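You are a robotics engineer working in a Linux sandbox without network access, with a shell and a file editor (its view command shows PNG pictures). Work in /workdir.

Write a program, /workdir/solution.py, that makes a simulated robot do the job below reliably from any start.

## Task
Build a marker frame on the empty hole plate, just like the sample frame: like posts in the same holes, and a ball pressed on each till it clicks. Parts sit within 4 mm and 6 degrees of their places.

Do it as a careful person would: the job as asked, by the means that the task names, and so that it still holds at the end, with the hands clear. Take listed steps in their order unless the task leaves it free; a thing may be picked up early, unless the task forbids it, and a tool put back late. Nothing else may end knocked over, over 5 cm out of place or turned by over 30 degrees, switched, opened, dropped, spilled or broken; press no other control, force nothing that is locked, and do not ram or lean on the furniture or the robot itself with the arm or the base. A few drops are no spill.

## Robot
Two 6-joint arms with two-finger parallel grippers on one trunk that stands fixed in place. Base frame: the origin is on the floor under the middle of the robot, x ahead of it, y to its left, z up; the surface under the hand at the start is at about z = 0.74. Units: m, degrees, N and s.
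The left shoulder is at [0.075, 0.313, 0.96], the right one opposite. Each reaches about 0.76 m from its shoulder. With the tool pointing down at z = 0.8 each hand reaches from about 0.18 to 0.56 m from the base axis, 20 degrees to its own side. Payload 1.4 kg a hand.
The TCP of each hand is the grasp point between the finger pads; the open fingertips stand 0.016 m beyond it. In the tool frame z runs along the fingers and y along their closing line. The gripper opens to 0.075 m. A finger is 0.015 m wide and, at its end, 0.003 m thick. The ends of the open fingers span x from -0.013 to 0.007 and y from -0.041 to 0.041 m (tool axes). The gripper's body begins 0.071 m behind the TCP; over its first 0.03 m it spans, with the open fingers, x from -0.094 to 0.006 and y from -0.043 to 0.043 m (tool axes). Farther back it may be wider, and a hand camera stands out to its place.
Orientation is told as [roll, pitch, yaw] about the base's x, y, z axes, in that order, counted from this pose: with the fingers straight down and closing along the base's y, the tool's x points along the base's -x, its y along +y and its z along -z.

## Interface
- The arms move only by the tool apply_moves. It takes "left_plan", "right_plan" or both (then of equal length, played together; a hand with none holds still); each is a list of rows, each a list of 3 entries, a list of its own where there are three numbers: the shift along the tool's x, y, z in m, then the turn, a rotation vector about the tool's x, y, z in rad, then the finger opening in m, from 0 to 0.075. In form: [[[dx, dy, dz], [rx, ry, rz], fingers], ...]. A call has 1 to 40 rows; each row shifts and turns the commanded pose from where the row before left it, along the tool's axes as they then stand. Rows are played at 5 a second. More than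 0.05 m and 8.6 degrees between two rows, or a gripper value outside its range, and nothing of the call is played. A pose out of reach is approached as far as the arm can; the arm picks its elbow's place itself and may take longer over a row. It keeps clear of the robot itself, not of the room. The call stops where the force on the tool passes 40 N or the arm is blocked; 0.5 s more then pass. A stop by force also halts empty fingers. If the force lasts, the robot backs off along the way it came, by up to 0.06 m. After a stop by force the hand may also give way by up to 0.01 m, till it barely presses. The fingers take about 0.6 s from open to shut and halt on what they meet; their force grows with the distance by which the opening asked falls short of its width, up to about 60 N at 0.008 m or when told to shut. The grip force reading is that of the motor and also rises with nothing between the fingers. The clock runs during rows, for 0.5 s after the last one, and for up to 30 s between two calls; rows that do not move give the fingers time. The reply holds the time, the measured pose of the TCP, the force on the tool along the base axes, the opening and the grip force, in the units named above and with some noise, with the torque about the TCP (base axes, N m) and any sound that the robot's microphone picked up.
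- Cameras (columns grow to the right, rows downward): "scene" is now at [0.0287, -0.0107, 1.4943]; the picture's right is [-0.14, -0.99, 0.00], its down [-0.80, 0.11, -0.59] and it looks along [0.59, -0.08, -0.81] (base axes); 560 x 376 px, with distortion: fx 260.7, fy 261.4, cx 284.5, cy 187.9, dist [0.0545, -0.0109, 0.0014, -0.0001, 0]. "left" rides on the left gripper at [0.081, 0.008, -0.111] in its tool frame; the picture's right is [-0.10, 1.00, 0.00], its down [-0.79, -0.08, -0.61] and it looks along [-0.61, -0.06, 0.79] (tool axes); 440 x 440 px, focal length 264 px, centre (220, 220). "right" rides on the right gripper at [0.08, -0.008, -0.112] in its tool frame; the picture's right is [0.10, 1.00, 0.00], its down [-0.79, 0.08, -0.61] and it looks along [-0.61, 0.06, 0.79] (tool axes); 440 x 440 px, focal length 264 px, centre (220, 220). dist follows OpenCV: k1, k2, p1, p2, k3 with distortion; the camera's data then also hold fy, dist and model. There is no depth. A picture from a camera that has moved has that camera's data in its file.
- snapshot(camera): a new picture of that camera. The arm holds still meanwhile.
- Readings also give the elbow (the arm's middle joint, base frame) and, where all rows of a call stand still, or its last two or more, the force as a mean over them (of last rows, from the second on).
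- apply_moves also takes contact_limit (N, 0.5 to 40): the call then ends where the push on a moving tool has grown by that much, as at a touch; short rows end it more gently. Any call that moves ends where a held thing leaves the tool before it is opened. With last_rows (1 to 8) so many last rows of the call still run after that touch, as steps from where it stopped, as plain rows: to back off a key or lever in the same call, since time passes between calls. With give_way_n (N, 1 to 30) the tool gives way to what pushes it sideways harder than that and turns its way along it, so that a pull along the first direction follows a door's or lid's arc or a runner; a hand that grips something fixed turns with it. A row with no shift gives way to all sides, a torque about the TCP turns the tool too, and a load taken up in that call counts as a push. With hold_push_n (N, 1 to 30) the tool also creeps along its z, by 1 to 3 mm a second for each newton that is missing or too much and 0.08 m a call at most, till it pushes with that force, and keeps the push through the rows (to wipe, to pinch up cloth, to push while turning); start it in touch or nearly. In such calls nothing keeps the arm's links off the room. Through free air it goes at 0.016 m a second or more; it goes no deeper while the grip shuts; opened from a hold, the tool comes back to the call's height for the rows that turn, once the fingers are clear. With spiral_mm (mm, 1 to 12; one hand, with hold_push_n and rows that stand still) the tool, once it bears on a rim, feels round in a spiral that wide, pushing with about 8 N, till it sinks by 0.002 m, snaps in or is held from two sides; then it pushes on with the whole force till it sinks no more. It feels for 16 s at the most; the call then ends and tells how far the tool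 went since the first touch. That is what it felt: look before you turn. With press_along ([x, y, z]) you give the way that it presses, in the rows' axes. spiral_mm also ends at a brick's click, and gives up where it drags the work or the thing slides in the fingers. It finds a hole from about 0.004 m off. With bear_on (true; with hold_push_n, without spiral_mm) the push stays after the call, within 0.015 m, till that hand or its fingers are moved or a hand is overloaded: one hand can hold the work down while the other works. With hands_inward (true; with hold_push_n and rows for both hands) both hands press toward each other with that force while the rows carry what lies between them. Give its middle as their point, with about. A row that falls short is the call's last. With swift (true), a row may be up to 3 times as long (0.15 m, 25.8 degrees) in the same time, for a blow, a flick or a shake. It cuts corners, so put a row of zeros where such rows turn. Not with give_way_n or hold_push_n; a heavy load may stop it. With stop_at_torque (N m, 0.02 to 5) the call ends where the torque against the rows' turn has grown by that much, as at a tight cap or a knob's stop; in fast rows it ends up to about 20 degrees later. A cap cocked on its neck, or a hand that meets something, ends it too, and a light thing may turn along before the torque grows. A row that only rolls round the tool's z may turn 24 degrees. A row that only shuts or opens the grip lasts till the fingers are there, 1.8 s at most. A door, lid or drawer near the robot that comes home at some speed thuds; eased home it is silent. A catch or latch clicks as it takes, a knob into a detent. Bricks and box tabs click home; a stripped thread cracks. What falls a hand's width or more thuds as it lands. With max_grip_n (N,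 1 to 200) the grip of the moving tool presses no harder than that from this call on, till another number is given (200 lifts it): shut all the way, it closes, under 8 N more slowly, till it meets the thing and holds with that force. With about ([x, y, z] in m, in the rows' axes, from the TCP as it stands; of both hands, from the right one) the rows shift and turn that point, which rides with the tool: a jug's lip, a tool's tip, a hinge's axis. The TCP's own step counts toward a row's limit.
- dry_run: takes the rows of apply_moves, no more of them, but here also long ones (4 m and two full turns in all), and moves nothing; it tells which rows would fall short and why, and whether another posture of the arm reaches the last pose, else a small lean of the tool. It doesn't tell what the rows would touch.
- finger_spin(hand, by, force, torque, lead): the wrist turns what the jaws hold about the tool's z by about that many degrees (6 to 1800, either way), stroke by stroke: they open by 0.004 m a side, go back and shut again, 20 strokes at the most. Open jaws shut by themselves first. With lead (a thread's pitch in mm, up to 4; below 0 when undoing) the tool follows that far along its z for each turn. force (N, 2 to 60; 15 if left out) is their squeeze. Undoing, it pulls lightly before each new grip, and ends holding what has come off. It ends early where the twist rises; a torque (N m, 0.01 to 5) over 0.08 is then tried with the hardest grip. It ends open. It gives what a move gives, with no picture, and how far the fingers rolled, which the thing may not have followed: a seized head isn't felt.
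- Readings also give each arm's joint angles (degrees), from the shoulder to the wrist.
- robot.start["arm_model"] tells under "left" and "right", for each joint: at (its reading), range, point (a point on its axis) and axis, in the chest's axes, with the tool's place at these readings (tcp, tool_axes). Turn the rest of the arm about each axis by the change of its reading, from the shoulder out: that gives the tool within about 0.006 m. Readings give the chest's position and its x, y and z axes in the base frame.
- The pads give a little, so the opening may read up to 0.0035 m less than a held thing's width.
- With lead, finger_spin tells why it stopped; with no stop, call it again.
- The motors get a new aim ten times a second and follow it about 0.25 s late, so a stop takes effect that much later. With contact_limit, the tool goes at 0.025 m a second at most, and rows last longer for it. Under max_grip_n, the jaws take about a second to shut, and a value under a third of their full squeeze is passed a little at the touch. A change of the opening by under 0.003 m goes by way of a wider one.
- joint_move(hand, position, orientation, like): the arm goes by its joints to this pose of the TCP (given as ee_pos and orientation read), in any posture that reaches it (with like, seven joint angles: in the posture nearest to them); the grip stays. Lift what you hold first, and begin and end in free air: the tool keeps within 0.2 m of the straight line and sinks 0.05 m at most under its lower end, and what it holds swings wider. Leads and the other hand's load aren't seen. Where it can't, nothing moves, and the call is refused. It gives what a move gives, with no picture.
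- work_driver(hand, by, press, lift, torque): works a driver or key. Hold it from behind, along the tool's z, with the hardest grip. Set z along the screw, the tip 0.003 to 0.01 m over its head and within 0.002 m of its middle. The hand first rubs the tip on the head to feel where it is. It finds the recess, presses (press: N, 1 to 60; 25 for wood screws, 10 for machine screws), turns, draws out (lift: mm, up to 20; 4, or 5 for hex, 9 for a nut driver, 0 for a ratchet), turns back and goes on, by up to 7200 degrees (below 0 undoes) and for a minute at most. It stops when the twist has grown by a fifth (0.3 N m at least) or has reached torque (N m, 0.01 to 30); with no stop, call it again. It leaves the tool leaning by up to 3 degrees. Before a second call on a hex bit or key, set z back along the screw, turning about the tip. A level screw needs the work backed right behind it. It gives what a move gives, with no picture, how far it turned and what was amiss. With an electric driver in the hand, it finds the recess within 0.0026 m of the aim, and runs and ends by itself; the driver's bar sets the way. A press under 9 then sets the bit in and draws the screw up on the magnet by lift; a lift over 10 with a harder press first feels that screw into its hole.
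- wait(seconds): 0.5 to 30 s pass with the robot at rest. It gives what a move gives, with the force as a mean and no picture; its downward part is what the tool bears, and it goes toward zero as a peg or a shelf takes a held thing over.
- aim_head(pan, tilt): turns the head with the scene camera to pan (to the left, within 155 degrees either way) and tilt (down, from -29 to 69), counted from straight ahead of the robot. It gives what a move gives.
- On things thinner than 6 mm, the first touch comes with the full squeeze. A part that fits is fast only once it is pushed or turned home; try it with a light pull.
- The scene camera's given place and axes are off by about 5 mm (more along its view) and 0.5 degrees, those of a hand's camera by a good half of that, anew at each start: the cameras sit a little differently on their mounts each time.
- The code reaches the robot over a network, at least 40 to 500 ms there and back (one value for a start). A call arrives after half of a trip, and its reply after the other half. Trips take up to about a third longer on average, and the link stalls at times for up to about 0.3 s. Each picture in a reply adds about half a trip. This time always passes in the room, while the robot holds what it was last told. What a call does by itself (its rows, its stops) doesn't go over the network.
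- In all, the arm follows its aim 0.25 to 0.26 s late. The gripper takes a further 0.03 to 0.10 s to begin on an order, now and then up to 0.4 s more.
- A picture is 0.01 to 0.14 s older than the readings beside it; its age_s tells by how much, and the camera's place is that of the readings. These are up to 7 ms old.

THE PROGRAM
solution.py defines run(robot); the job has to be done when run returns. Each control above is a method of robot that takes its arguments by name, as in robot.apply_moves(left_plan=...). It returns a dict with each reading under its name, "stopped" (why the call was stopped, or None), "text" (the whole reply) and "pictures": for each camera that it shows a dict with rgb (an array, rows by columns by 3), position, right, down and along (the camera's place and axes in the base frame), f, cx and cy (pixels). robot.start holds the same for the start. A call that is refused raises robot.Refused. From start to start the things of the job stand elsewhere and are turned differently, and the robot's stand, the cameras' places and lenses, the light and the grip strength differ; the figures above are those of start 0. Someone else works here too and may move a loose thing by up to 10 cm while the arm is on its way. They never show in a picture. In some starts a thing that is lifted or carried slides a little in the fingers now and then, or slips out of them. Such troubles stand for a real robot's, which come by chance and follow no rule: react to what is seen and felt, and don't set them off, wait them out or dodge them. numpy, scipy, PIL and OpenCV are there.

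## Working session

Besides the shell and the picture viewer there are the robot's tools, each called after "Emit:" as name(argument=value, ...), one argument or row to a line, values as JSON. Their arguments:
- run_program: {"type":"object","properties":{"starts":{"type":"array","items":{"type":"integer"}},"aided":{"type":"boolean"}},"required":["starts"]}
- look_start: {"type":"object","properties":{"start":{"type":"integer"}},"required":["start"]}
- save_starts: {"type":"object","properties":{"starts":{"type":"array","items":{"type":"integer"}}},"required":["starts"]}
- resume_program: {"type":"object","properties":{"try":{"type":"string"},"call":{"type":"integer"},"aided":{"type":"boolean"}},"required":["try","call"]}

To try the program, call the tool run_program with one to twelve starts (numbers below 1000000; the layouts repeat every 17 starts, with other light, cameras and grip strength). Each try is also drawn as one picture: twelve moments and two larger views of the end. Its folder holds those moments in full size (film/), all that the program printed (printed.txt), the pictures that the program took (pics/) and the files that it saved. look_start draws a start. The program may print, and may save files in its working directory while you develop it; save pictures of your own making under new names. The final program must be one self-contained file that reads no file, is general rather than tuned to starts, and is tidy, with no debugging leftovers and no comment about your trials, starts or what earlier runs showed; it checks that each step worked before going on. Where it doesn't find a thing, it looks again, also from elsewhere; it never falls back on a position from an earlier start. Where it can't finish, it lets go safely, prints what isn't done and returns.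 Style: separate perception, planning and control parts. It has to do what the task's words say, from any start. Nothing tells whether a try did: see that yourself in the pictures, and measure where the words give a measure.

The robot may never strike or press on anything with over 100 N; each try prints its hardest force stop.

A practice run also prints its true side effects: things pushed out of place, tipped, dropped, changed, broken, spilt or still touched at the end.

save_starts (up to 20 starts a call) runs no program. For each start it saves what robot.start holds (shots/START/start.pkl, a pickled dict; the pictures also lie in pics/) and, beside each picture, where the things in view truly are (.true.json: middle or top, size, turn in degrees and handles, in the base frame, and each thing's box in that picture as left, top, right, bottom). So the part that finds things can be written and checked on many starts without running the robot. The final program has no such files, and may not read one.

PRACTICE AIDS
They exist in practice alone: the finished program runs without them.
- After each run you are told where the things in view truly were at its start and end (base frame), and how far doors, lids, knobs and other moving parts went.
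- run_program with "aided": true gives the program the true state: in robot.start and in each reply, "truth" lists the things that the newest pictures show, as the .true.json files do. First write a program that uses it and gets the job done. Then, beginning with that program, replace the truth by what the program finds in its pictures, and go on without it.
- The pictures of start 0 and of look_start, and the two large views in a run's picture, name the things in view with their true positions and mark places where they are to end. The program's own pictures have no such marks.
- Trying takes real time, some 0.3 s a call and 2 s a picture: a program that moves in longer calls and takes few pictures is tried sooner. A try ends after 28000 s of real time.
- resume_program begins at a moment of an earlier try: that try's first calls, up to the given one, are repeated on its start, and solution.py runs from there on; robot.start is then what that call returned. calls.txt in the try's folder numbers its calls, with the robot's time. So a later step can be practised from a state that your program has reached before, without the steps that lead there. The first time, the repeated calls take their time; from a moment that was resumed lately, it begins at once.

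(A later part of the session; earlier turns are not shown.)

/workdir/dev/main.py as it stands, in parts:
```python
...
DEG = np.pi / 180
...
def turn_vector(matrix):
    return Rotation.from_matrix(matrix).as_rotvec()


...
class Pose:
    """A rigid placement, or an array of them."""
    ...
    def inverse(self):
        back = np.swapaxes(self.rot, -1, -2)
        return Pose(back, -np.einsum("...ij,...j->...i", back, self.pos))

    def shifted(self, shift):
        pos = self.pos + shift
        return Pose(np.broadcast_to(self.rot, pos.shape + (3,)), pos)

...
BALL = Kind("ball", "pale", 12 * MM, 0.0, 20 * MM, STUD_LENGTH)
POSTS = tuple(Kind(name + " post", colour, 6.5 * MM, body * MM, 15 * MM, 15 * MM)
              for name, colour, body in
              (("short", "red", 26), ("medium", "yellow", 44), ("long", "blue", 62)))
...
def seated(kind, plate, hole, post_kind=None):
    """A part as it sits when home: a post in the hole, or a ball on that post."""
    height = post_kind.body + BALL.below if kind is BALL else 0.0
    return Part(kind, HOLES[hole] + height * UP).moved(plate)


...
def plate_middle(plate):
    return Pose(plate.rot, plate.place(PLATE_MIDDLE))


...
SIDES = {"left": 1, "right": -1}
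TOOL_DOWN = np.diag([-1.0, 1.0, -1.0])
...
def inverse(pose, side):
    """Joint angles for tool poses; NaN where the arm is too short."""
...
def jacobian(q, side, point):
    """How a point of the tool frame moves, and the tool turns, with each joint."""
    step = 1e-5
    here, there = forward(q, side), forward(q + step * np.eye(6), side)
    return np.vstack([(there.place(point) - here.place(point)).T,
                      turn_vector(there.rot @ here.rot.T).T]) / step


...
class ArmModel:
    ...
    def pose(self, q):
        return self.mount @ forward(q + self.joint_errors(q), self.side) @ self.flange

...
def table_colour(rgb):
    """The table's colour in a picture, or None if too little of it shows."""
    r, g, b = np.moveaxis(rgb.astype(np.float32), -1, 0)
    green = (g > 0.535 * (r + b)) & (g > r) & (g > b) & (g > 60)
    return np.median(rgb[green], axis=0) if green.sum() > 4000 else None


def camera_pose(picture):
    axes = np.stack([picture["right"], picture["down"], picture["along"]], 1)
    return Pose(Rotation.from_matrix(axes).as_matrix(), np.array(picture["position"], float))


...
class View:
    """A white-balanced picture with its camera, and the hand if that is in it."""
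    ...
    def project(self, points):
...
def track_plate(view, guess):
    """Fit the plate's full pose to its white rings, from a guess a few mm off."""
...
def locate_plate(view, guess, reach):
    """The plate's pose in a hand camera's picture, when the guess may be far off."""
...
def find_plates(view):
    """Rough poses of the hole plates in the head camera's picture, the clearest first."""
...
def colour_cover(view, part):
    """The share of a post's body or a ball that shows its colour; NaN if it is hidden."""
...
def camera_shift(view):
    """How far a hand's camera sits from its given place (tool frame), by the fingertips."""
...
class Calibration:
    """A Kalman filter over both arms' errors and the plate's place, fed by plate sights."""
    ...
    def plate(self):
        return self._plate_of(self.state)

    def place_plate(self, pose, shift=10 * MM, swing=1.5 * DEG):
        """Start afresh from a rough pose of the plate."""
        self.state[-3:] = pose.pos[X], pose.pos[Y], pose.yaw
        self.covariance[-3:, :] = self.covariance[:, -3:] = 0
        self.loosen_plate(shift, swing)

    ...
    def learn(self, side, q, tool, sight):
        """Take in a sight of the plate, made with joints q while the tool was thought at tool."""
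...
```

```bash
cd /workdir; sed -n 316,370p src/p2_see.py; cat dev/kin.py dev/t_scene.py dev/mont.py solution.py
```

```text
        inside, outside = np.vstack([0.3 * circle[::2], 0.75 * circle]), 1.35 * circle
    else:
        half_length = kind.body / 2 * np.sqrt(1 - slant ** 2) + kind.radius * np.abs(slant)
        inside = grid_of(np.linspace(-0.8, 0.8, 6), [-0.55, 0, 0.55])
        outside = np.vstack([grid_of([-0.5, 0, 0.5], [-1.6, 1.6]), grid_of([-1.25, 1.25], [-0.4, 0.4])])

    def mean_at(pattern):
        points = (middles[:, None] + (lengthwise * half_length)[:, None] * pattern[:, :1]
                  + crosswise[:, None] * pattern[:, 1:])
        return sample(likeness, view.project(points)).mean(1)

    return mean_at(inside) - 0.6 * mean_at(outside)


def spot_part(view, kind, seed, reach, step, support, likeness):
    """The best scoring way for a part to stand or lie near the line of sight through seed."""
    if kind is BALL:
        ways = [(UP, BALL.below)]
    else:
        ways = [(UP, None)] + [(axis, kind.radius) for axis in heading(np.arange(0, 180, 12) * DEG)]
    shifts = np.pad(grid_of(*[spread(reach, step)] * 2), ((0, 0), (0, 1)))
    best = (-1.0, None)
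    for axis, lift in ways:
        z = support(kind, view.at_height(seed, PLATE_Z + kind.body / 2))
        z = max(z, TABLE_Z + kind.below) + kind.body / 2 if lift is None else z + lift
        middles = view.at_height(seed, z) + shifts
        scores = silhouette_scores(view, kind, middles, np.broadcast_to(axis, middles.shape), likeness)
        score = scores.max() + (0.1 if axis is UP and kind is not BALL else 0.0)
        if score > best[0]:
            best = (score, Part(kind, middles[scores.argmax()] - axis * kind.body / 2, axis))
    return best


def paint_out(view, likeness, part, grow):
    """Remove a part's outline from a colour map, so that it is not found again."""
    ends = view.project(np.array([part.origin, part.at(part.kind.body)]))
    depth = dot(part.middle - view.eye, view.camera.rot[:, Z])
    width = 2 * part.kind.radius * view.focal[0] / max(depth, 0.05) + 2 * grow
    start, end = (tuple(int(v) for v in np.clip(np.round(16 * p), -1e5, 1e5)) for p in ends)
    cv2.line(likeness, start, end, 0.0, int(np.ceil(width)), cv2.LINE_8, 4)


def spot_parts(view, kind, area, support, known=()):
    """All parts of a kind over a rectangle of the table, other than those known."""
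    likeness = view.likeness[kind.colour].copy()
    for part in known:
        if part.kind is kind:
            paint_out(view, likeness, part, 1.5)
    chart = Chart(view, *area, 2 * MM, PLATE_Z + kind.body / 2)
    blur = 0.6 * kind.radius / chart.cell
    untried = chart.shown.copy()
    found = []
    for _ in range(40):
        drawing = chart.draw(likeness)
        blobs = (cv2.GaussianBlur(drawing, (0, 0), blur)
import numpy as np, time, pickle
from scipy.spatial.transform import Rotation as Rot
R0=np.diag([-1.,1,-1])
SIDE={'left':1,'right':-1}
def ori2R(o): return Rot.from_euler('xyz',o,degrees=True).as_matrix()@R0
def R2ori(R): return Rot.from_matrix(R@R0).as_euler('xyz',degrees=True)
def rot(a,t): return Rot.from_euler(a,t,degrees=True).as_matrix()
a1,L1,L2,o2,d5,d6,x6,z0=0.02,0.264,0.245,0.06,0.0742,0.1657,0.044,0.9593
def fk(q,s):
    q1,q2,q4,q5,q6,q7=q
    R=rot('z',-s*q1);p=np.array([0.06,s*0.3,z0])+R@[a1,0,0]
    R=R@rot('y',q2);p=p+R@[0,0,L1]
    R=R@rot('y',q4);p=p+R@[-o2,0,L2]
    R=R@rot('y',q5);p=p+R@[0,0,d5]
    R=R@rot('x',-s*(q6-90))@rot('z',-s*q7)
    return p+R@[x6,0,d6],R
def ik(p,R,s):
    W=p-R@[x6,0,d6]-[0.06,s*0.3,z0]
    az=np.degrees(np.arctan2(W[1],W[0]))
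    pit,a,b=Rot.from_matrix(rot('z',-az)@R).as_euler('YXZ',degrees=True)
    pit%=360
    r=np.hypot(W[0],W[1])-a1-d5*np.sin(np.radians(pit));z=W[2]-d5*np.cos(np.radians(pit))
    F=np.hypot(L2,o2);d=np.hypot(r,z)
    c=(d*d-L1*L1-F*F)/(2*L1*F)
    if abs(c)>1: return None
    e=np.arccos(c)
    q2=np.degrees(np.arctan2(r,z)-np.arctan2(F*np.sin(e),L1+F*np.cos(e)));q4=np.degrees(e+np.arctan2(o2,L2))
    return np.array([-s*az,q2,q4,pit-q2-q4,90-s*a,-s*b])
class Dev:
    def __init__(S,robot):
        S.robot=robot;S.LOG=[('start',{},dict(robot.start))];S.last=robot.start
        S.cmd={h:(np.array(robot.start[h+'_ee_pos']),ori2R(robot.start[h+'_orientation'])) for h in SIDE}
        S.op={h:0.075 for h in SIDE}
    def call(S,name,**k):
        r=getattr(S.robot,name)(**k)
        S.LOG.append((name,dict(k,cmd=dict(S.cmd)),r))
        if 'left_ee_pos' in r:S.last=r
        if r.get('stopped'):print('stopped',r['stopped'])
        return r
    def pose(S,h): return np.array(S.last[h+'_ee_pos']),ori2R(S.last[h+'_orientation'])
    def q(S,h): return ik(*S.pose(h),SIDE[h])
    def go(S,h,p,R,op=None,hold=0,step=0.03,n=1,**k):
        if op is not None:S.op[h]=op
        p=np.array(p,float);p0,Ra=S.cmd[h]
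        if np.size(R)==3:R=ori2R(R)
        rv=Rot.from_matrix(Ra.T@R).as_rotvec()
        n=int(max(n,np.ceil(np.linalg.norm(p-p0)/step),np.ceil(np.degrees(np.linalg.norm(rv))/7)))
        rows=[];Rc=Ra
        for i in range(n):
            rows.append([list(Rc.T@(p-p0)/n),list(rv/n),S.op[h]]);Rc=Rc@Rot.from_rotvec(rv/n).as_matrix()
        rows+=[[[0,0,0],[0,0,0],S.op[h]]]*hold
        S.cmd[h]=(p,R)
        return S.call('apply_moves',**{h+'_plan':rows},**k)
    def goq(S,h,q,**k): return S.go(h,*fk(q,SIDE[h]),**k)
    def snap(S,c): return S.call('snapshot',camera=c)
    def save(S): pickle.dump(S.LOG,open('log.pkl','wb'))
def jac(q,s):
    p,R=fk(q,s);J=np.zeros((6,6))
    for j in range(6):
        d=np.zeros(6);d[j]=np.degrees(1e-5);p2,R2=fk(q+d,s)
        J[:3,j]=(p2-p)/1e-5;J[3:,j]=Rot.from_matrix(R2@R.T).as_rotvec()/1e-5
    return J
def _seq(S,h,qs,**k):
    rows=[];p0,Ra=S.cmd[h]
    for q in qs:
        p,R=fk(q,SIDE[h]);rows.append([list(Ra.T@(p-p0)),list(Rot.from_matrix(Ra.T@R).as_rotvec()),S.op[h]]);p0,Ra=p,R
    S.cmd[h]=(p0,Ra)
    return S.call('apply_moves',**{h+'_plan':rows},**k)
Dev.seq=_seq
import sys,pickle,json,time;sys.path.insert(0,'/workdir/dev')
from main import *
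np.set_printoptions(precision=1,suppress=True,linewidth=200)
for i in map(int,sys.argv[1:]):
    s=pickle.load(open(f'shots/{i}/start.pkl','rb'));P=s['pictures']['scene'];T=json.load(open(f'shots/{i}/pics/000_scene.true.json'))['things']
    t0=time.time();v=View(P,camera_pose(P),table_colour(P['rgb']))
    pl=find_plates(v);ho=find_holders(v);bu=find_bulky_things(v)
    print(i,'plates',[(np.round(plate_middle(p).pos[:2],3).tolist(),round(p.yaw/DEG)) for p in pl],T[0]['centre'],T[0]['yaw'],'holders',[(np.round(p.pos[:2],3).tolist(),round(p.yaw/DEG)) for p in ho],'bulk',[(np.round(p.pos[:2],2).tolist(),(h*1000).round().tolist()) for p,h in bu],round(time.time()-t0,1))
    def support(kind,p): return TABLE_Z+((0.012 if kind is BALL else 0.02) if any(covers(h,HOLDER_HALF,p) for h in ho) else 0)
    o=''
    for k in POSTS+(BALL,):
        for sc,p in spot_parts(v,k,WORK_AREA,support):
            if any(covers(plate_middle(q),PLATE_HALF,p.origin,0.06) for q in pl if q.pos[0]>0.7):continue
            e=[(norm(np.array(t['centre'][:2])-p.middle[:2])*1000) for t in T if t['name'].endswith(k.name)]
            o+=f"{k.name[0]}{'' if p.upright else 'L'}:{sc:.2f}/{min(e+[999]):.0f} "
    print('   ',o,len(T)-3,round(time.time()-t0,1))
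import sys,pickle,cv2,numpy as np,glob
def mont(files,out,cols=3,sc=1.0,flip=True,crop=None):
    ims=[]
    for f in files:
        im=cv2.imread(f)
        if crop:im=im[crop[1]:crop[3],crop[0]:crop[2]]
        if flip and 'scene' not in f: im=im[::-1,::-1]
        im=cv2.resize(im,None,fx=sc,fy=sc,interpolation=cv2.INTER_CUBIC)
        cv2.putText(im,f.split('/')[-1][:-4],(3,14),0,0.5,(0,255,255),1);ims.append(im)
    H=max(i.shape[0] for i in ims);W=max(i.shape[1] for i in ims)
    ims=[cv2.copyMakeBorder(i,0,H-i.shape[0],0,W-i.shape[1],0) for i in ims]
    while len(ims)%cols:ims.append(ims[0]*0)
    cv2.imwrite(out,np.vstack([np.hstack(ims[i:i+cols]) for i in range(0,len(ims),cols)]))
if __name__=='__main__':
    run=glob.glob(f'/workdir/runs/{sys.argv[1]}*')[0]
    fs=[glob.glob(f'{run}/pics/{int(n):03d}_*.png')[0] for n in sys.argv[2].split(',')]
    crop=[int(x) for x in sys.argv[5].split(',')] if len(sys.argv)>5 else None
    mont(fs,'/workdir/dev/v/m.png',int(sys.argv[3]),float(sys.argv[4]),crop=crop)
import sys; sys.path.insert(0,'/workdir/dev')
from kin import *
np.set_printoptions(precision=2,suppress=True,linewidth=150)
def run(robot):
    D=Dev(robot);h='right';s=-1;rng=np.random.default_rng(0)
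    D.go(h,[0.42,-0.35,0.90],[0,-20,0],hold=2)
    D.go(h,[0.52,-0.35,0.86],[0,-20,0],hold=2)
    qb=D.q(h);d=np.array([0.55,1.7,-1.1,-1.6,1.3,0])
    for name,prof,sw in (('a',[1.0]+[-1.6,1.6]*4+[-1,0],0),('b',[1.0]+[-1.9,1.9]*3+[-1.6,1.6,-1.3,1.3,0],0),('c',[1.0]+[-1.3,1.3]*4+[0],0),('d',[2.2,-2.2,2.2,-2.2,2,-2,1.8,-1.8,1.6,-1.6,1.4,-1.4,0],1),('e',[1.5,1.5,-1.4,-1.4,1.3,1.3,-1.2,-1.2,1.1,1.1,-1,-1,0],0)):
        E=[];P=[];t0=D.last['t']
        for k in range(10):
            qt=qb+rng.uniform(-1,1,6)*0.7*np.array([1,1,1,1,1,0])
            try:D.seq(h,[qt+d*a for a in prof],**({'swift':True} if sw else {}))
            except robot.Refused as e: print(name,e);D.cmd=D.LOG[-1][1]['cmd'];break
            E.append(D.q(h)-qt);P.append((D.pose(h)[0]-fk(qt,s)[0])*1000)
        if E:print(name,np.mean(E,0),np.std(E,0),np.mean(P,0),np.std(P,0),(D.last['t']-t0)/10)
    D.save()
```

View /workdir/start0/pics/000_scene.png

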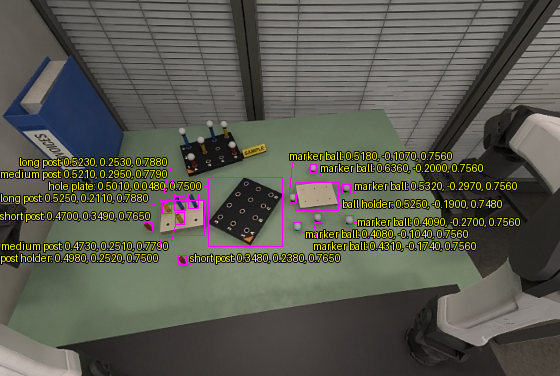

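```bash
cd /workdir; ls runs/004_start0/pics | tr '\n' ' '; python3 - <<'E'
import pickle
L=pickle.load(open('runs/004_start0/log.pkl','rb'))
for i,(n,k,r) in enumerate(L):
    print(i,n,list(r.get('pictures',{}).keys()),r.get('left_ee_pos'),r.get('left_orientation'),r.get('left_opening'))
print(L[0][2].keys())
print({k:v for k,v in L[0][2]['pictures']['left'].items() if k!='rgb'})
E
```

```text
000_left.json 000_left.png 000_right.json 000_right.png 000_scene.json 000_scene.png 002_left.json 002_left.png 004_left.json 004_left.png 008_left.json 008_left.png 012_left.json 012_left.png 014_left.json 014_left.png 016_left.json 016_left.png 019_left.json 019_left.png 021_left.json 021_left.png 023_left.json 023_left.png 029_left.json 029_left.png 035_left.json 035_left.png 040_left.json 040_left.png 042_left.json 042_left.png 047_left.json 047_left.png 053_left.json 053_left.png 058_left.json 058_left.png 060_left.json 060_left.png 065_left.json 065_left.png 071_left.json 071_left.png 076_left.json 076_left.png 078_left.json 078_left.png 083_left.json 083_left.png 089_left.json 089_left.png 094_left.json 094_left.png 096_left.json 096_left.png 101_left.json 101_left.png 107_left.json 107_left.png 112_left.json 112_left.png 114_left.json 114_left.png 119_left.json 119_left.png 125_left.json 125_left.png 130_left.json 130_left.png 132_left.json 132_left.png 136_left.json 136_left.png 137_scene.json 137_scene.png 0 start ['scene', 'right', 'left'] [0.3094, 0.5415, 0.9613] [1.2, -1.0, 0.8] 0.0749
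1 apply_moves [] [0.3915, 0.248, 0.9033] [-0.8, -9.3, -0.6] 0.0749
2 snapshot ['left'] None None None
3 apply_moves [] [0.4507, 0.2448, 0.8672] [-0.7, -9.1, 0.0] 0.0749
4 snapshot ['left'] None None None
5 apply_moves [] [0.3432, 0.2379, 0.8677] [-0.5, -8.2, -0.4] 0.0749
6 apply_moves [] [0.3295, 0.2387, 0.8051] [-0.3, -22.7, -0.2] 0.0749
7 snapshot ['left'] None None None
8 apply_moves [] [0.3336, 0.2385, 0.8918] [-0.6, -24.2, -0.1] 0.0749
9 apply_moves [] [0.4732, 0.0839, 0.9052] [0.6, -21.5, -28.7] 0.0749
10 snapshot ['left'] None None None
11 apply_moves [] [0.4718, 0.0839, 0.834] [0.6, -20.6, -28.9] 0.0749
12 snapshot ['left'] None None None
13 apply_moves [] [0.4716, 0.0834, 0.8338] [0.4, -20.6, -29.2] 0.04
14 snapshot ['left'] None None None
15 apply_moves [] [0.472, 0.0831, 0.8324] [0.4, -20.8, -29.2] 0.0238
16 snapshot ['left'] None None None
17 apply_moves [] [0.4718, 0.083, 0.8321] [0.5, -20.7, -29.2] 0.0129
18 snapshot ['left'] None None None
19 apply_moves [] [0.4717, 0.0829, 0.832] [0.5, -20.7, -29.3] 0.0
20 snapshot ['left'] None None None
21 apply_moves [] [0.4709, 0.0834, 0.8357] [0.4, -20.2, -29.2] 0.0749
22 apply_moves [] [0.4675, 0.0789, 0.8359] [0.4, -20.0, -29.9] 0.0749
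23 apply_moves [] [0.4653, 0.0744, 0.836] [0.4, -20.0, -30.5] 0.0749
24 apply_moves [] [0.4638, 0.0714, 0.8361] [0.4, -20.1, -30.9] 0.0749
25 snapshot ['left'] None None None
26 apply_moves [] [0.4641, 0.0722, 0.8364] [0.4, -20.1, -30.8] 0.0749
27 apply_moves [] [0.4652, 0.0739, 0.8362] [0.4, -20.1, -30.6] 0.0749
28 apply_moves [] [0.4662, 0.075, 0.8363] [0.4, -20.1, -30.4] 0.0749
29 apply_moves [] [0.4686, 0.0799, 0.8362] [0.4, -20.1, -29.9] 0.0749
30 snapshot ['left'] None None None
31 apply_moves [] [0.4701, 0.0824, 0.8365] [0.4, -20.1, -29.5] 0.0749
32 apply_moves [] [0.4739, 0.0868, 0.8384] [0.4, -20.3, -28.8] 0.0749
33 apply_moves [] [0.475, 0.0886, 0.8384] [0.5, -20.3, -28.6] 0.0749
34 apply_moves [] [0.4769, 0.0918, 0.8387] [0.5, -20.3, -28.1] 0.0749
35 snapshot ['left'] None None None
36 apply_moves [] [0.4733, 0.0841, 0.8388] [0.4, -20.3, -29.1] 0.0749
37 snapshot ['left'] None None None
38 apply_moves [] [0.4732, 0.0841, 0.8383] [0.4, -20.3, -29.2] 0.0749
39 apply_moves [] [0.4721, 0.0842, 0.8352] [0.4, -19.9, -29.2] 0.0749
40 apply_moves [] [0.4716, 0.0847, 0.8329] [0.4, -19.6, -29.2] 0.0749
41 snapshot ['left'] None None None
42 apply_moves [] [0.4718, 0.0846, 0.8332] [0.4, -19.6, -29.2] 0.0749
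43 apply_moves [] [0.4716, 0.0846, 0.8334] [0.4, -19.6, -29.2] 0.0749
44 apply_moves [] [0.4719, 0.0844, 0.8338] [0.4, -19.6, -29.2] 0.0749
45 apply_moves [] [0.472, 0.0843, 0.8342] [0.4, -19.7, -29.2] 0.0749
46 snapshot ['left'] None None None
47 apply_moves [] [0.4721, 0.0843, 0.8344] [0.4, -19.7, -29.2] 0.0749
48 apply_moves [] [0.4722, 0.0841, 0.8349] [0.4, -19.8, -29.2] 0.0749
49 apply_moves [] [0.4722, 0.084, 0.8352] [0.4, -19.8, -29.2] 0.0749
50 apply_moves [] [0.4725, 0.0837, 0.836] [0.4, -19.9, -29.3] 0.0749
51 snapshot ['left'] None None None
52 apply_moves [] [0.4722, 0.0836, 0.835] [0.4, -19.8, -29.3] 0.0749
53 snapshot ['left'] None None None
54 apply_moves [] [0.472, 0.0836, 0.8348] [0.4, -19.8, -29.3] 0.0749
55 apply_moves [] [0.4719, 0.0835, 0.8347] [0.4, -19.8, -29.3] 0.0749
56 apply_moves [] [0.4667, 0.0861, 0.8301] [0.4, -18.8, -29.3] 0.0749
57 snapshot ['left'] None None None
58 apply_moves [] [0.4667, 0.0862, 0.8301] [0.3, -18.8, -29.3] 0.0749
59 apply_moves [] [0.4668, 0.0861, 0.8302] [0.4, -18.8, -29.3] 0.0749
60 apply_moves [] [0.4669, 0.086, 0.8304] [0.4, -18.8, -29.3] 0.0749
61 apply_moves [] [0.4681, 0.0853, 0.8315] [0.4, -19.1, -29.3] 0.0749
62 snapshot ['left'] None None None
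63 apply_moves [] [0.4726, 0.0832, 0.8355] [0.4, -19.9, -29.3] 0.0749
64 apply_moves [] [0.4737, 0.0824, 0.8368] [0.5, -20.2, -29.4] 0.0749
65 apply_moves [] [0.4759, 0.0809, 0.8394] [0.4, -20.7, -29.4] 0.0749
66 apply_moves [] [0.4787, 0.0798, 0.8419] [0.4, -21.2, -29.4] 0.0749
67 snapshot ['left'] None None None
68 apply_moves [] [0.4786, 0.0797, 0.8419] [0.4, -21.2, -29.4] 0.0749
69 snapshot ['left'] None None None
70 apply_moves [] [0.471, 0.0835, 0.8401] [0.4, -19.1, -29.4] 0.0749
71 apply_moves [] [0.4675, 0.0853, 0.839] [0.4, -18.2, -29.4] 0.0749
72 apply_moves [] [0.461, 0.0887, 0.8373] [0.3, -16.6, -29.4] 0.0749
73 snapshot ['left'] None None None
74 apply_moves [] [0.4609, 0.0889, 0.8373] [0.3, -16.5, -29.3] 0.0749
75 apply_moves [] [0.4608, 0.0887, 0.8372] [0.3, -16.6, -29.4] 0.0749
76 apply_moves [] [0.465, 0.0863, 0.838] [0.4, -17.7, -29.4] 0.0749
77 apply_moves [] [0.4689, 0.0841, 0.8385] [0.4, -18.8, -29.4] 0.0749
78 snapshot ['left'] None None None
79 apply_moves [] [0.4727, 0.0824, 0.8389] [0.4, -19.7, -29.4] 0.0749
80 apply_moves [] [0.4791, 0.0788, 0.8406] [0.4, -21.5, -29.4] 0.0749
81 apply_moves [] [0.4824, 0.0769, 0.8413] [0.5, -22.5, -29.4] 0.0749
82 apply_moves [] [0.4857, 0.0756, 0.8421] [0.5, -23.3, -29.4] 0.0749
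83 snapshot ['left'] None None None
84 apply_moves [] [0.4799, 0.0786, 0.8408] [0.4, -21.7, -29.4] 0.0749
85 snapshot ['left'] None None None
86 apply_moves [] [0.4791, 0.0818, 0.8402] [1.3, -21.2, -29.4] 0.0749
87 apply_moves [] [0.4805, 0.0858, 0.8403] [2.7, -21.0, -29.4] 0.0749
88 apply_moves [] [0.4818, 0.0886, 0.8402] [3.7, -20.9, -29.4] 0.0749
89 snapshot ['left'] None None None
90 apply_moves [] [0.4815, 0.0881, 0.8402] [3.8, -20.9, -29.5] 0.0749
91 apply_moves [] [0.481, 0.088, 0.8402] [3.4, -20.9, -29.4] 0.0749
92 apply_moves [] [0.4794, 0.0845, 0.8399] [2.3, -20.9, -29.4] 0.0749
93 apply_moves [] [0.4775, 0.081, 0.8399] [1.0, -21.0, -29.5] 0.0749
94 snapshot ['left'] None None None
95 apply_moves [] [0.4759, 0.0781, 0.8398] [-0.2, -21.0, -29.5] 0.0749
96 apply_moves [] [0.474, 0.0747, 0.8396] [-1.6, -21.0, -29.5] 0.0749
97 apply_moves [] [0.4723, 0.0718, 0.84] [-2.8, -21.0, -29.4] 0.0749
98 apply_moves [] [0.4704, 0.0686, 0.8401] [-4.0, -21.0, -29.5] 0.0749
99 snapshot ['left'] None None None
100 apply_moves [] [0.4742, 0.0758, 0.8396] [-1.3, -21.0, -29.5] 0.0749
101 snapshot ['left'] None None None
102 apply_moves [] [0.474, 0.0755, 0.8396] [-1.5, -20.9, -28.2] 0.0749
103 apply_moves [] [0.4737, 0.0746, 0.84] [-1.9, -20.9, -26.9] 0.0749
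104 apply_moves [] [0.4732, 0.074, 0.8398] [-2.4, -20.8, -25.6] 0.0749
105 snapshot ['left'] None None None
106 apply_moves [] [0.4734, 0.0745, 0.8398] [-2.4, -20.8, -25.6] 0.0749
107 apply_moves [] [0.4734, 0.0743, 0.8396] [-2.2, -20.8, -26.1] 0.0749
108 apply_moves [] [0.4728, 0.0761, 0.8388] [-1.6, -20.7, -27.6] 0.0749
109 apply_moves [] [0.473, 0.0768, 0.8385] [-1.1, -20.7, -29.0] 0.0749
110 snapshot ['left'] None None None
111 apply_moves [] [0.4735, 0.0776, 0.8384] [-0.7, -20.7, -30.2] 0.0749
112 apply_moves [] [0.474, 0.0787, 0.8385] [-0.2, -20.7, -31.4] 0.0749
113 apply_moves [] [0.4748, 0.0799, 0.8385] [0.4, -20.7, -33.2] 0.0749
114 apply_moves [] [0.4749, 0.0804, 0.8385] [0.8, -20.6, -34.4] 0.0749
115 snapshot ['left'] None None None
116 apply_moves [] [0.4741, 0.0789, 0.8383] [-0.4, -20.6, -31.0] 0.0749
117 snapshot ['left'] None None None
118 apply_moves [] [0.4694, 0.0807, 0.8801] [-0.7, -18.3, -30.5] 0.0749
119 apply_moves [] [0.6251, 0.1432, 0.9047] [0.5, -38.9, -19.4] 0.0749
120 snapshot ['left'] None None None
121 snapshot ['scene'] None None None
dict_keys(['stopped', 'text', 't', 'left_ee_pos', 'left_orientation', 'left_force', 'left_ft_torque', 'left_opening', 'left_grip_force', 'left_joint angles', 'left_elbow', 'right_ee_pos', 'right_orientation', 'right_force', 'right_ft_torque', 'right_opening', 'right_grip_force', 'right_joint angles', 'right_elbow', 'chest position', 'chest axes', 'head pan, tilt', 'pictures', 'arm_model'])
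{'position': array([0.226 , 0.5455, 1.0704]), 'right': array([0.0829, 0.9964, 0.0198]), 'down': array([ 0.7769, -0.0771,  0.6249]), 'along': array([ 0.6242, -0.0365, -0.7804]), 'f': 264.1, 'cx': 220.0, 'cy': 220.0, 'age_s': 0.103}
```

```bash
cd /workdir; cat shots/0/pics/000_scene.true.json | head -c 1800; echo; cat dev/cal_fit2.py; cat dev/tips.py
```

```text
{"time_s": 0.0, "things": [{"name": "hole plate", "centre": [0.501, 0.048, 0.75], "size": [0.204, 0.154, 0.02], "yaw": -36.0, "tilt": 0, "foot_top_z": [0.74, 0.76], "box": [208, 177, 282, 246]}, {"name": "short post", "centre": [0.348, 0.238, 0.765], "size": [0.013, 0.013, 0.05], "yaw": -143.0, "tilt": 0, "foot_top_z": [0.74, 0.79], "box": [178, 255, 186, 264]}, {"name": "short post", "centre": [0.47, 0.349, 0.765], "size": [0.013, 0.013, 0.05], "yaw": -22.0, "tilt": 0, "foot_top_z": [0.74, 0.79], "box": [143, 222, 152, 231]}, {"name": "medium post", "centre": [0.473, 0.251, 0.779], "size": [0.013, 0.013, 0.068], "yaw": -87.0, "tilt": 0, "foot_top_z": [0.745, 0.813], "box": [175, 212, 184, 224]}, {"name": "medium post", "centre": [0.521, 0.295, 0.779], "size": [0.013, 0.013, 0.068], "yaw": -87.0, "tilt": 0, "foot_top_z": [0.745, 0.813], "box": [162, 201, 171, 213]}, {"name": "long post", "centre": [0.525, 0.211, 0.788], "size": [0.013, 0.013, 0.086], "yaw": -87.0, "tilt": 0, "foot_top_z": [0.745, 0.831], "box": [188, 193, 198, 208]}, {"name": "long post", "centre": [0.523, 0.253, 0.788], "size": [0.013, 0.013, 0.086], "yaw": -87.0, "tilt": 0, "foot_top_z": [0.745, 0.831], "box": [174, 196, 185, 210]}, {"name": "marker ball", "centre": [0.408, -0.104, 0.756], "size": [0.024, 0.024, 0.032], "yaw": 20.0, "tilt": 0, "foot_top_z": [0.74, 0.772], "box": [293, 222, 301, 231]}, {"name": "marker ball", "centre": [0.518,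 -0.107, 0.756], "size": [0.024, 0.024, 0.032], "yaw": -175.0, "tilt": 0, "foot_top_z": [0.74, 0.772], "box": [289, 193, 296, 202]}, {"name": "marker ball", "centre": [0.636, -0.2, 0.756], "size": [0.024, 0.024, 0.032], "yaw": 129.0, "tilt": 0, "foot_top_z": [0.74, 0.772], "box": [310, 164, 316, 172]}, {"name": "marker ball", "centre": [0.409, -0.27, 0.756], "size
import sys; sys.path.insert(0,'/workdir/dev')
from pnp0 import *
C=pickle.load(open('dev/cal.pkl','rb'))
def rx(a,i):
    c,s=np.cos(a),np.sin(a);M=np.zeros(a.shape+(3,3));j,k=(i+1)%3,(i+2)%3
    M[...,i,i]=1;M[...,j,j]=c;M[...,k,k]=c;M[...,j,k]=-s;M[...,k,j]=s;return M
def fkv(q,s,L=np.zeros(3)):
    q=np.radians(q)
    R=rx(-s*q[:,0],2);p=np.array([0.06,s*0.3,z0])+R@[a1,0,0];pts=[p]
    R=R@rx(q[:,1],1);p=p+R@[0,0,L1+L[0]];pts.append(p)
    R=R@rx(q[:,2],1);p=p+R@[-o2,0,L2+L[1]];pts.append(p)
    R=R@rx(q[:,3],1);p=p+R@[0,0,d5+L[2]];pts.append(p)
    R=R@rx(-s*(q[:,4]-np.pi/2),0)@rx(-s*q[:,5],2)
    return p+R@[x6,0,d6],R,pts
def torques(q,s):
    p,R,pts=fkv(q,s);az=np.radians(-s*q[:,0]);rad=np.stack([np.cos(az),np.sin(az),0*az],1)
    com=pts[3]+R@[0.0,0,0.07]
    ms=[(1.4,(pts[0]+pts[1])/2),(1.0,(pts[1]+pts[2])/2),(0.6,(pts[2]+pts[3])/2),(0.9,com)]
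    T=np.zeros((len(q),6))
    for j in range(3):T[:,j+1]=sum(m*9.8*((c-pts[j])*rad).sum(1) for m,c in ms[j:])
    R5=rx(az,2)@rx(np.radians(q[:,1:4].sum(1)),1)
    T[:,4]=-s*(np.cross(com-pts[3],[0,0,-0.9*9.8])*R5[:,:,0]).sum(1)
    return T
base=dict(off=[3]*6,camp=[3]*3,camr=[.3]*3,pl=[.3,.3,.3],bl=[.2]*6)
variants={'m':dict(flex=[.2,.2,.3,.3],mp=[6]*3,mr=[1.]*2),'m2':dict(flex=[.2,.2,.3,.3],mp=[6]*3,mr=[1.]*2,link=[2]*3),'m3':dict(mp=[6]*3,mr=[1.]*2)}
for vn,V in variants.items():
 tot=[]
 for run,(Rp,tp,rows) in C.items():
  for h,s in SIDE.items():
    rs=[r for r in rows if r['h']==h]
    Rm=Rot.from_matrix([r['Rr'].T@r['camR'] for r in rs]).mean().as_matrix();tm=np.mean([r['Rr'].T@(r['camp']-r['p']) for r in rs],0)
    rs=[r for r in rs if np.linalg.norm(Rp@r['t']+tp-r['camp'])<0.035]
    Q=np.array([ik(r['p'],r['camR']@Rm.T,s) for r in rs]);SG=np.sign([r['qc'] for r in rs]-Q);T=torques(Q,s)
    Ro=np.array([r['R'] for r in rs]);to=np.array([r['t'] for r in rs])
    S={**base,**V};sig=np.concatenate(list(S.values()));ix=np.cumsum([0]+[len(v) for v in S.values()])
    def un(x): return {k:x[a:b] for k,a,b in zip(S,ix,ix[1:])}
    def model(x):
        x=un(x*sig);q=Q+x['off']-SG*x['bl']
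        if 'flex' in x:q=q+T*np.r_[0,x['flex'],0]
        if 'gain' in x:q=q+(Q-[0,30,90,30,90,0])*x['gain']
        if 'sin' in x:q=q+np.sin(np.radians(Q))*x['sin'][:6]+np.cos(np.radians(Q))*x['sin'][6:]
        p,R,_=fkv(q,s,x.get('link',np.zeros(3))*1e-3)
        if 'mp' in x:
            M=Rot.from_rotvec(np.radians([*x['mr'],0])).as_matrix();b=np.array([.06,s*.3,.92]);p=(p-b)@M.T+b+x['mp']*1e-3;R=M@R
        Rc_=R@Rot.from_rotvec(np.radians(x['camr'])).as_matrix()@Rm;tc=p+R@(tm+x['camp']*1e-3)
        Rq=rot('z',x['pl'][2])@Rp;tq=tp+[*x['pl'][:2]*1e-3,0]
        Rt=Rq@Ro;tt=to@Rq.T+tq;v=Rm.T@(-tm)
        return np.c_[((tt+Rt@v)-(tc+Rc_@v))*1000,np.degrees(Rot.from_matrix(Rt@Rc_.transpose(0,2,1)).as_rotvec())*4]
    f=least_squares(lambda x:np.r_[model(x).ravel(),0.5*x],np.zeros(len(sig)))
    tot.append(np.sqrt((model(f.x)**2).mean()))
    if 0:
        e=model(f.x*0);print(run[-7:],h,len(rs),'raw',e.mean(0)/[1,1,1,4,4,4],e.std(0)/[1,1,1,4,4,4])
    if vn==sys.argv[1]:print(run[-7:],h,' '.join(f'{k}{v}' for k,v in un(f.x*sig).items()))
 print(vn,np.array(tot))
import pickle,numpy as np,cv2,glob,sys
sys.path.insert(0,'dev')
from kin import ori2R
np.set_printoptions(precision=2,suppress=True,linewidth=200)
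def tip(P,Rc,tc,X,Xb):
    pr=lambda X:((X-tc)@Rc)[:2]/((X-tc)@Rc)[2]*P['f']+219.5
    u,b=pr(X),pr(Xb);d=(u-b)/np.linalg.norm(u-b);n=np.array([-d[1],d[0]])
    a=np.arange(-30,22,0.25);c=np.arange(-24,24,0.25)
    uv=(u+a[:,None,None]*d+c[None,:,None]*n).astype(np.float32)
    g=cv2.remap(P['rgb'][...,1].astype(np.float32),uv[...,0],uv[...,1],cv2.INTER_CUBIC)
    lo,hi=np.percentile(g,3),np.median(g[-40:])
    k,lab=cv2.connectedComponents((g<(lo+hi)/2).astype(np.uint8));l=np.bincount(lab[0][lab[0]>0],minlength=1).argmax()
    i,j=np.nonzero(lab==l);m=i>i.max()-12
    return u+d*(a[0]+0.25*(i[m].mean()+5))+n*(c[0]+0.25*j[m].mean()),lo,hi,m.sum()/16
out=[]
for i in range(17):
    s=pickle.load(open(f'shots/{i}/start.pkl','rb'))
    for h in ('left','right'):
        P=s['pictures'][h];R=ori2R(s[h+'_orientation']);tc=R.T@(P['position']-s[h+'_ee_pos']);Rc=R.T@np.stack([P['right'],P['down'],P['along']],1)
        T=[tip(P,Rc,tc,np.array([.0045,sg*.039,.016]),np.array([-.001,sg*.042,-.004])) for sg in (-1,1)]
        if not all(8<t[3]<20 and t[2]>90 for t in T):continue
        d=[Rc@np.r_[(t[0]-219.5)/P['f'],1] for t in T]
        t=np.linalg.lstsq(np.c_[-d[0],d[1]],[0,0.078,0],rcond=None)
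        out.append(np.r_[(tc+(d[0]*t[0][0]+d[1]*t[0][1])/2)*1000,np.sqrt(t[1][0])*1000,h=='left',T[0][3],T[1][3]])
out=np.array(out);print(len(out),out.mean(0),out.std(0));print(out[out[:,4]==1].mean(0),out[out[:,4]==0].mean(0));print(out[:4])
```

```bash
cd /workdir; python3 dev/mont.py 004 2,4,8,12,14,19 3 1.0
```

```text
(no output)
```

View /workdir/dev/v/m.png

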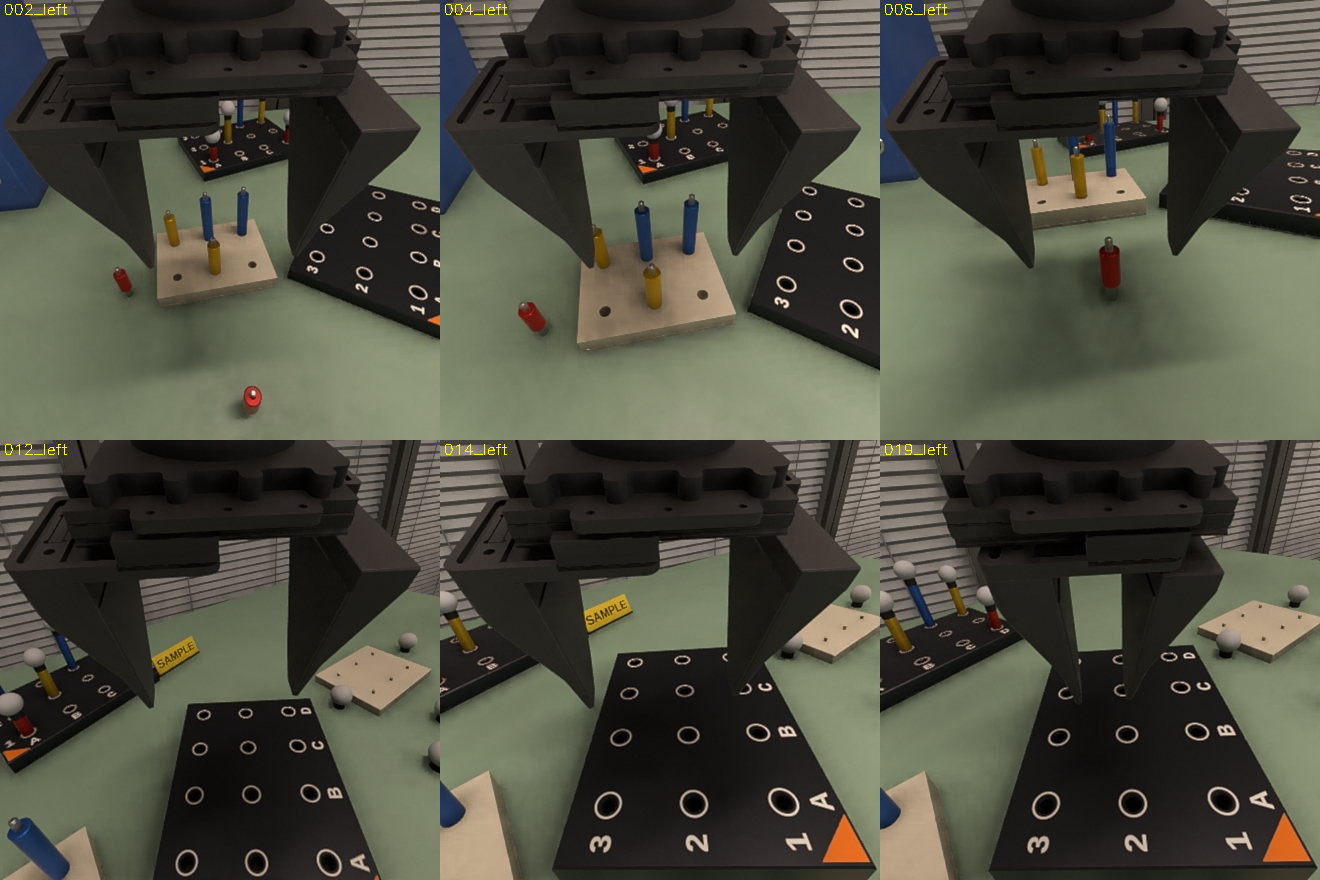

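```bash
cd /workdir; cat > dev/t_cal.py <<'E'
import sys,pickle,json,time;sys.path.insert(0,'/workdir/dev')
from main import *
np.set_printoptions(precision=2,suppress=True,linewidth=200)
def read_pose(r,h): return Pose(Rotation.from_euler('xyz',r[h+'_orientation'],degrees=True).as_matrix()@TOOL_DOWN,np.array(r[h+'_ee_pos']))
for run in sys.argv[1:]:
    L=pickle.load(open(f'runs/{run}/log.pkl','rb'));s=L[0][2]
    P=L[3][2]['pictures']['scene'];sv=View(P,camera_pose(P),table_colour(P['rgb']))
    pl=min(find_plates(sv),key=lambda p:p.pos[0]);cal=Calibration();cal.place_plate(pl)
    mount={h:read_pose(s,h).inverse()@camera_pose(s['pictures'][h]) for h in SIDES};tc={h:table_colour(s['pictures'][h]['rgb']) for h in SIDES}
    for h in SIDES:
        v=View(s['pictures'][h],camera_pose(s['pictures'][h]),tc[h],read_pose(s,h),s[h+'_opening']);sh=camera_shift(v);print(h,'shift',None if sh is None else sh*1000)
        if sh is not None: mount[h]=mount[h].shifted(sh)
    n={h:0 for h in SIDES};last=s;E=[]
    for name,k,r in L[4:]:
        if 'left_ee_pos' in r:last=r
        for h in SIDES:
            if h in r.get('pictures',{}):
                P=r['pictures'][h];q=inverse(camera_pose(P)@(read_pose(s,h).inverse()@camera_pose(s['pictures'][h])).inverse(),SIDES[h])
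                tool=cal.models[SIDES[h]].pose(q);v=View(P,tool@mount[h],tc[h],tool,0.075)
                t0=time.process_time()
                si=locate_plate(v,cal.plate,0.025) if n[h]<3 else track_plate(v,cal.plate)
                if si is None: print(h,'none',end=';');continue
                e=np.r_[(si.pose.pos-cal.plate.pos)*1000,turn_vector(si.pose.rot@cal.plate.rot.T)/DEG]
                if n[h]<6 and run==sys.argv[1]:print(h,si.rings,e,np.sqrt(np.diag(si.covariance))*np.repeat([1000,57.3],3),round(time.process_time()-t0,2))
                if n[h]>=5:E.append(e)
                cal.learn(SIDES[h],q,tool,si);n[h]+=1
    print(run,n,'rms',np.sqrt(np.mean(np.square(E),0)),'max',np.abs(E).max(0),plate_middle(cal.plate).pos,cal.plate.yaw/DEG,[t['centre'] for t in L[3][2]['truth'] if t['name']=='hole plate'])
E
python3 dev/t_cal.py 005_start0 005_start2 005_start8 005_start13
```

```text
left shift [-7.37  1.99 -0.45]
right shift [ 2.48  1.   -1.49]
left 11 [-4.86 -3.62  1.49 -1.87  0.2   1.09] [0.09 0.03 0.13 0.06 0.07 0.03] 0.1
left 11 [ 2.08  0.23 -0.01  0.03 -0.13  0.11] [0.03 0.05 0.11 0.09 0.08 0.03] 0.08
left 12 [ 1.   -1.06  1.98 -0.16 -0.19 -0.05] [0.09 0.03 0.11 0.05 0.05 0.03] 0.06
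left 12 [-0.13  0.76 -0.15  0.05 -0.01 -0.03] [0.03 0.06 0.1  0.07 0.05 0.02] 0.02
left 12 [-0.43 -0.25 -0.89  0.05  0.13 -0.02] [0.09 0.04 0.11 0.05 0.06 0.03] 0.02
left 11 [-0.01 -0.52  0.56 -0.3   0.1   0.  ] [0.09 0.03 0.11 0.05 0.06 0.03] 0.03
right 12 [ -3.07 -24.23  -8.79  -3.01   3.51  -2.67] [0.03 0.08 0.12 0.07 0.06 0.03] 0.09
right 11 [ 2.02 -1.43  1.22  0.26  0.06 -0.6 ] [0.06 0.1  0.1  0.06 0.06 0.05] 0.09
right 12 [-0.24 -1.11 -1.45 -0.57 -0.05  0.28] [0.03 0.08 0.11 0.06 0.06 0.03] 0.07
right 11 [-1.91  2.54  0.58  0.21  0.18 -0.04] [0.07 0.07 0.09 0.05 0.05 0.04] 0.03
right 11 [ 1.23 -1.49 -0.08 -0.1   0.02 -0.31] [0.08 0.05 0.09 0.05 0.06 0.04] 0.03
right 12 [ 1.45 -1.91 -0.31  0.05  0.01 -0.07] [0.04 0.05 0.1  0.07 0.06 0.03] 0.03
005_start0 {'left': 26, 'right': 26} rms [1.31 1.28 0.95 0.17 0.14 0.18] max [2.97 2.69 3.03 0.53 0.44 0.43] [0.51 0.05 0.76] -35.76198787151535 [[0.501, 0.048, 0.75]]
left shift None
right shift None
005_start2 {'left': 26, 'right': 26} rms [1.21 0.98 0.69 0.17 0.17 0.17] max [3.04 2.71 1.61 0.38 0.37 0.41] [ 0.4  -0.    0.76] 172.47892019660503 [[0.395, 0.0, 0.75]]
left shift [-5.85 -1.74 -1.59]
right shift None
005_start8 {'left': 26, 'right': 26} rms [0.74 1.17 0.7  0.16 0.1  0.17] max [1.71 3.03 1.97 0.46 0.23 0.38] [ 0.55 -0.04  0.76] -90.7924021714474 [[0.546, -0.042, 0.75]]
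left shift [-3.8  -1.35  1.17]
right shift None
005_start13 {'left': 26, 'right': 26} rms [1.2  1.01 0.66 0.17 0.2  0.17] max [2.75 2.37 1.43 0.32 0.59 0.4 ] [0.35 0.03 0.76] 64.59755400209805 [[0.353, 0.034, 0.75]]
```

```bash
cd /workdir; df -h . | tail -1; cat > dev/t_sample.py <<'E'
import sys,pickle,json,time;sys.path.insert(0,'/workdir/dev')
from main import *
np.set_printoptions(precision=2,suppress=True,linewidth=200)
ims=[]
for i in range(17):
    s=pickle.load(open(f'shots/{i}/start.pkl','rb'));P=s['pictures']['scene']
    v=View(P,camera_pose(P),table_colour(P['rgb']))
    pl=find_plates(v);sa=max(pl,key=lambda p:p.pos[0])
    C=np.array([[colour_cover(v,seated(k,sa,h)) for h in range(12)] for k in POSTS])
    B=np.array([[colour_cover(v,seated(BALL,sa,h,k)) for h in range(12)] for k in POSTS])
    T=np.zeros((3,12),bool);T[0,[0,3]]=T[1,[5,11]]=T[2,[8,10]]=True
    print(i,round(sa.yaw/DEG),C[T],B[T],'false',C[~T].max().round(2),np.minimum(C,B)[~T].max().round(2))
    c=v.project(sa.pos).astype(int);ims.append(cv2.resize(P['rgb'][c[1]-45:c[1]+25,c[0]-50:c[0]+50,::-1],None,fx=2.6,fy=2.6,interpolation=cv2.INTER_CUBIC))
ims+=[ims[0]*0]*3
cv2.imwrite('dev/v/m.png',np.vstack([np.hstack(ims[i:i+5]) for i in range(0,20,5)]))
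s=pickle.load(open('shots/0/start.pkl','rb'))
print([j['range'] for j in s['arm_model']['left']['joints']] if 'joints' in s['arm_model']['left'] else s['arm_model']['left'])
L=pickle.load(open('runs/004_start0/log.pkl','rb'))
A=[];Bv=[]
for n,k,r in L[1:]:
    if 'left_ee_pos' in r:
        p,R=k['cmd']['left'];qc=inverse(Pose(R,p),1);q=inverse(Pose(Rotation.from_euler('xyz',r['left_orientation'],degrees=True).as_matrix()@TOOL_DOWN,np.array(r['left_ee_pos'])),1)
        A.append(qc-q);Bv.append(jacobian(q,1,np.zeros(3)).T@np.r_[r['left_force'],r['left_ft_torque']])
A=np.array(A);Bv=np.array(Bv)
for j in range(6):
    f=np.polyfit(A[:,j],Bv[:,j],1);print(j,f,np.std(Bv[:,j]).round(3),np.std(Bv[:,j]-np.polyval(f,A[:,j])).round(3))
E
python3 dev/t_sample.py
```

```text
/dev/vda        252G  1.7G   80G   2% /
0 -74 [0.88 0.81 0.63 0.62 0.93 0.83] [0.99 0.98 0.99 0.99 0.98 1.  ] false 0.18 0.0
1 38 [0. 0. 0. 0. 0. 0.] [0.01 0.   0.   0.   0.   0.03] false 0.0 0.0
2 -89 [0.68 0.56 0.57 0.36 0.   0.69] [0.89 0.92 0.76 0.41 0.05 0.56] false 0.11 0.0
3 -75 [0.5  0.8  0.32 0.34 0.73 0.62] [0.85 0.93 0.84 0.84 0.92 0.81] false 0.0 0.0
4 -89 [0.86 0.83 0.48 0.64 0.73 0.67] [0.98 1.   0.98 0.99 1.   1.  ] false 0.1 0.02
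5 -87 [0.82 0.89 0.56 0.74 0.01 0.74] [0.87 0.86 0.91 0.98 0.17 0.95] false 0.05 0.01
6 -102 [0.75 0.74 0.57 0.65 0.83 0.86] [0.94 0.97 0.99 0.98 1.   0.99] false 0.0 0.0
7 -108 [0.87 0.92 0.39 0.63 0.68 0.73] [0.89 0.96 0.91 0.94 0.84 0.84] false 0.0 0.0
8 -78 [0.76 0.81 0.55 0.43 0.71 0.76] [1.   0.99 1.   0.93 1.   0.97] false 0.02 0.02
9 -93 [0.7  0.   0.45 0.   0.83 0.83] [0.97 0.   0.96 0.68 0.87 0.89] false 0.14 0.01
10 -95 [0.85 0.91 0.46 0.64 0.85 0.81] [0.99 0.97 0.99 0.99 0.99 0.98] false 0.0 0.0
11 -93 [0.87 0.85 0.52 0.47 0.76 0.72] [0.87 0.92 0.93 0.96 0.88 0.91] false 0.03 0.01
12 -178 [0. 0. 0. 0. 0. 0.] [0.01 0.01 0.   0.15 0.   0.04] false 0.12 0.02
13 -102 [0.85 0.89 0.42 0.49 0.6  0.62] [0.99 0.91 0.98 0.89 1.   0.99] false 0.01 0.01
14 -82 [0.77 0.67 0.43 0.22 0.74 0.61] [0.99 0.96 0.99 0.94 0.96 0.96] false 0.1 0.01
15 -98 [0.92 0.89 0.72 0.68 0.9  0.84] [0.97 0.97 0.95 1.   0.89 0.96] false 0.0 0.0
16 -84 [0.81 0.85 0.37 0.41 0.74 0.67] [0.98 0.96 0.99 0.98 0.99 0.99] false 0.14 0.03
{'at': [-39.4, 22.73, 0.0, 81.32, 74.45, 90.29, -38.58], 'range': [[-148.0, 173.0], [-88.0, 118.0], [0.0, 0.0], [2.0, 175.0], [-88.0, 88.0], [2.0, 178.0], [-118.0, 118.0]], 'point': [[0.06, 0.3, -0.0409], [0.0755, 0.3127, 0.0], [0.0755, 0.3127, 0.0], [0.1543, 0.3774, 0.2435], [0.3492, 0.5375, 0.2422], [0.3812, 0.5638, 0.1693], [0.3513, 0.5395, 0.1329]], 'axis': [[0.0, 0.0, -1.0], [-0.6347, 0.7727, 0.0], [0.0, 0.0, 0.0], [-0.6347, 0.7727, 0.0], [-0.6347, 0.7727, 0.0], [0.7725, 0.6345, 0.0261], [-0.0169, -0.0205, 0.9996]], 'slides': [False, False, False, False, False, False, False], 'tcp': [0.3095, 0.5415, 0.0012], 'tool_axes': [[-0.9998, -0.0142, -0.0172], [-0.0145, 0.9997, 0.0202], [0.0169, 0.0205, -0.9996]]}
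0 [-15.08   0.01] 0.193 0.184
1 [0.48 0.07] 0.363 0.363
2 [-28.58   0.11] 0.504 0.358
3 [0.49 0.04] 0.323 0.323
4 [-1.37  0.02] 0.074 0.073
5 [-1.82 -0.01] 0.029 0.026
```

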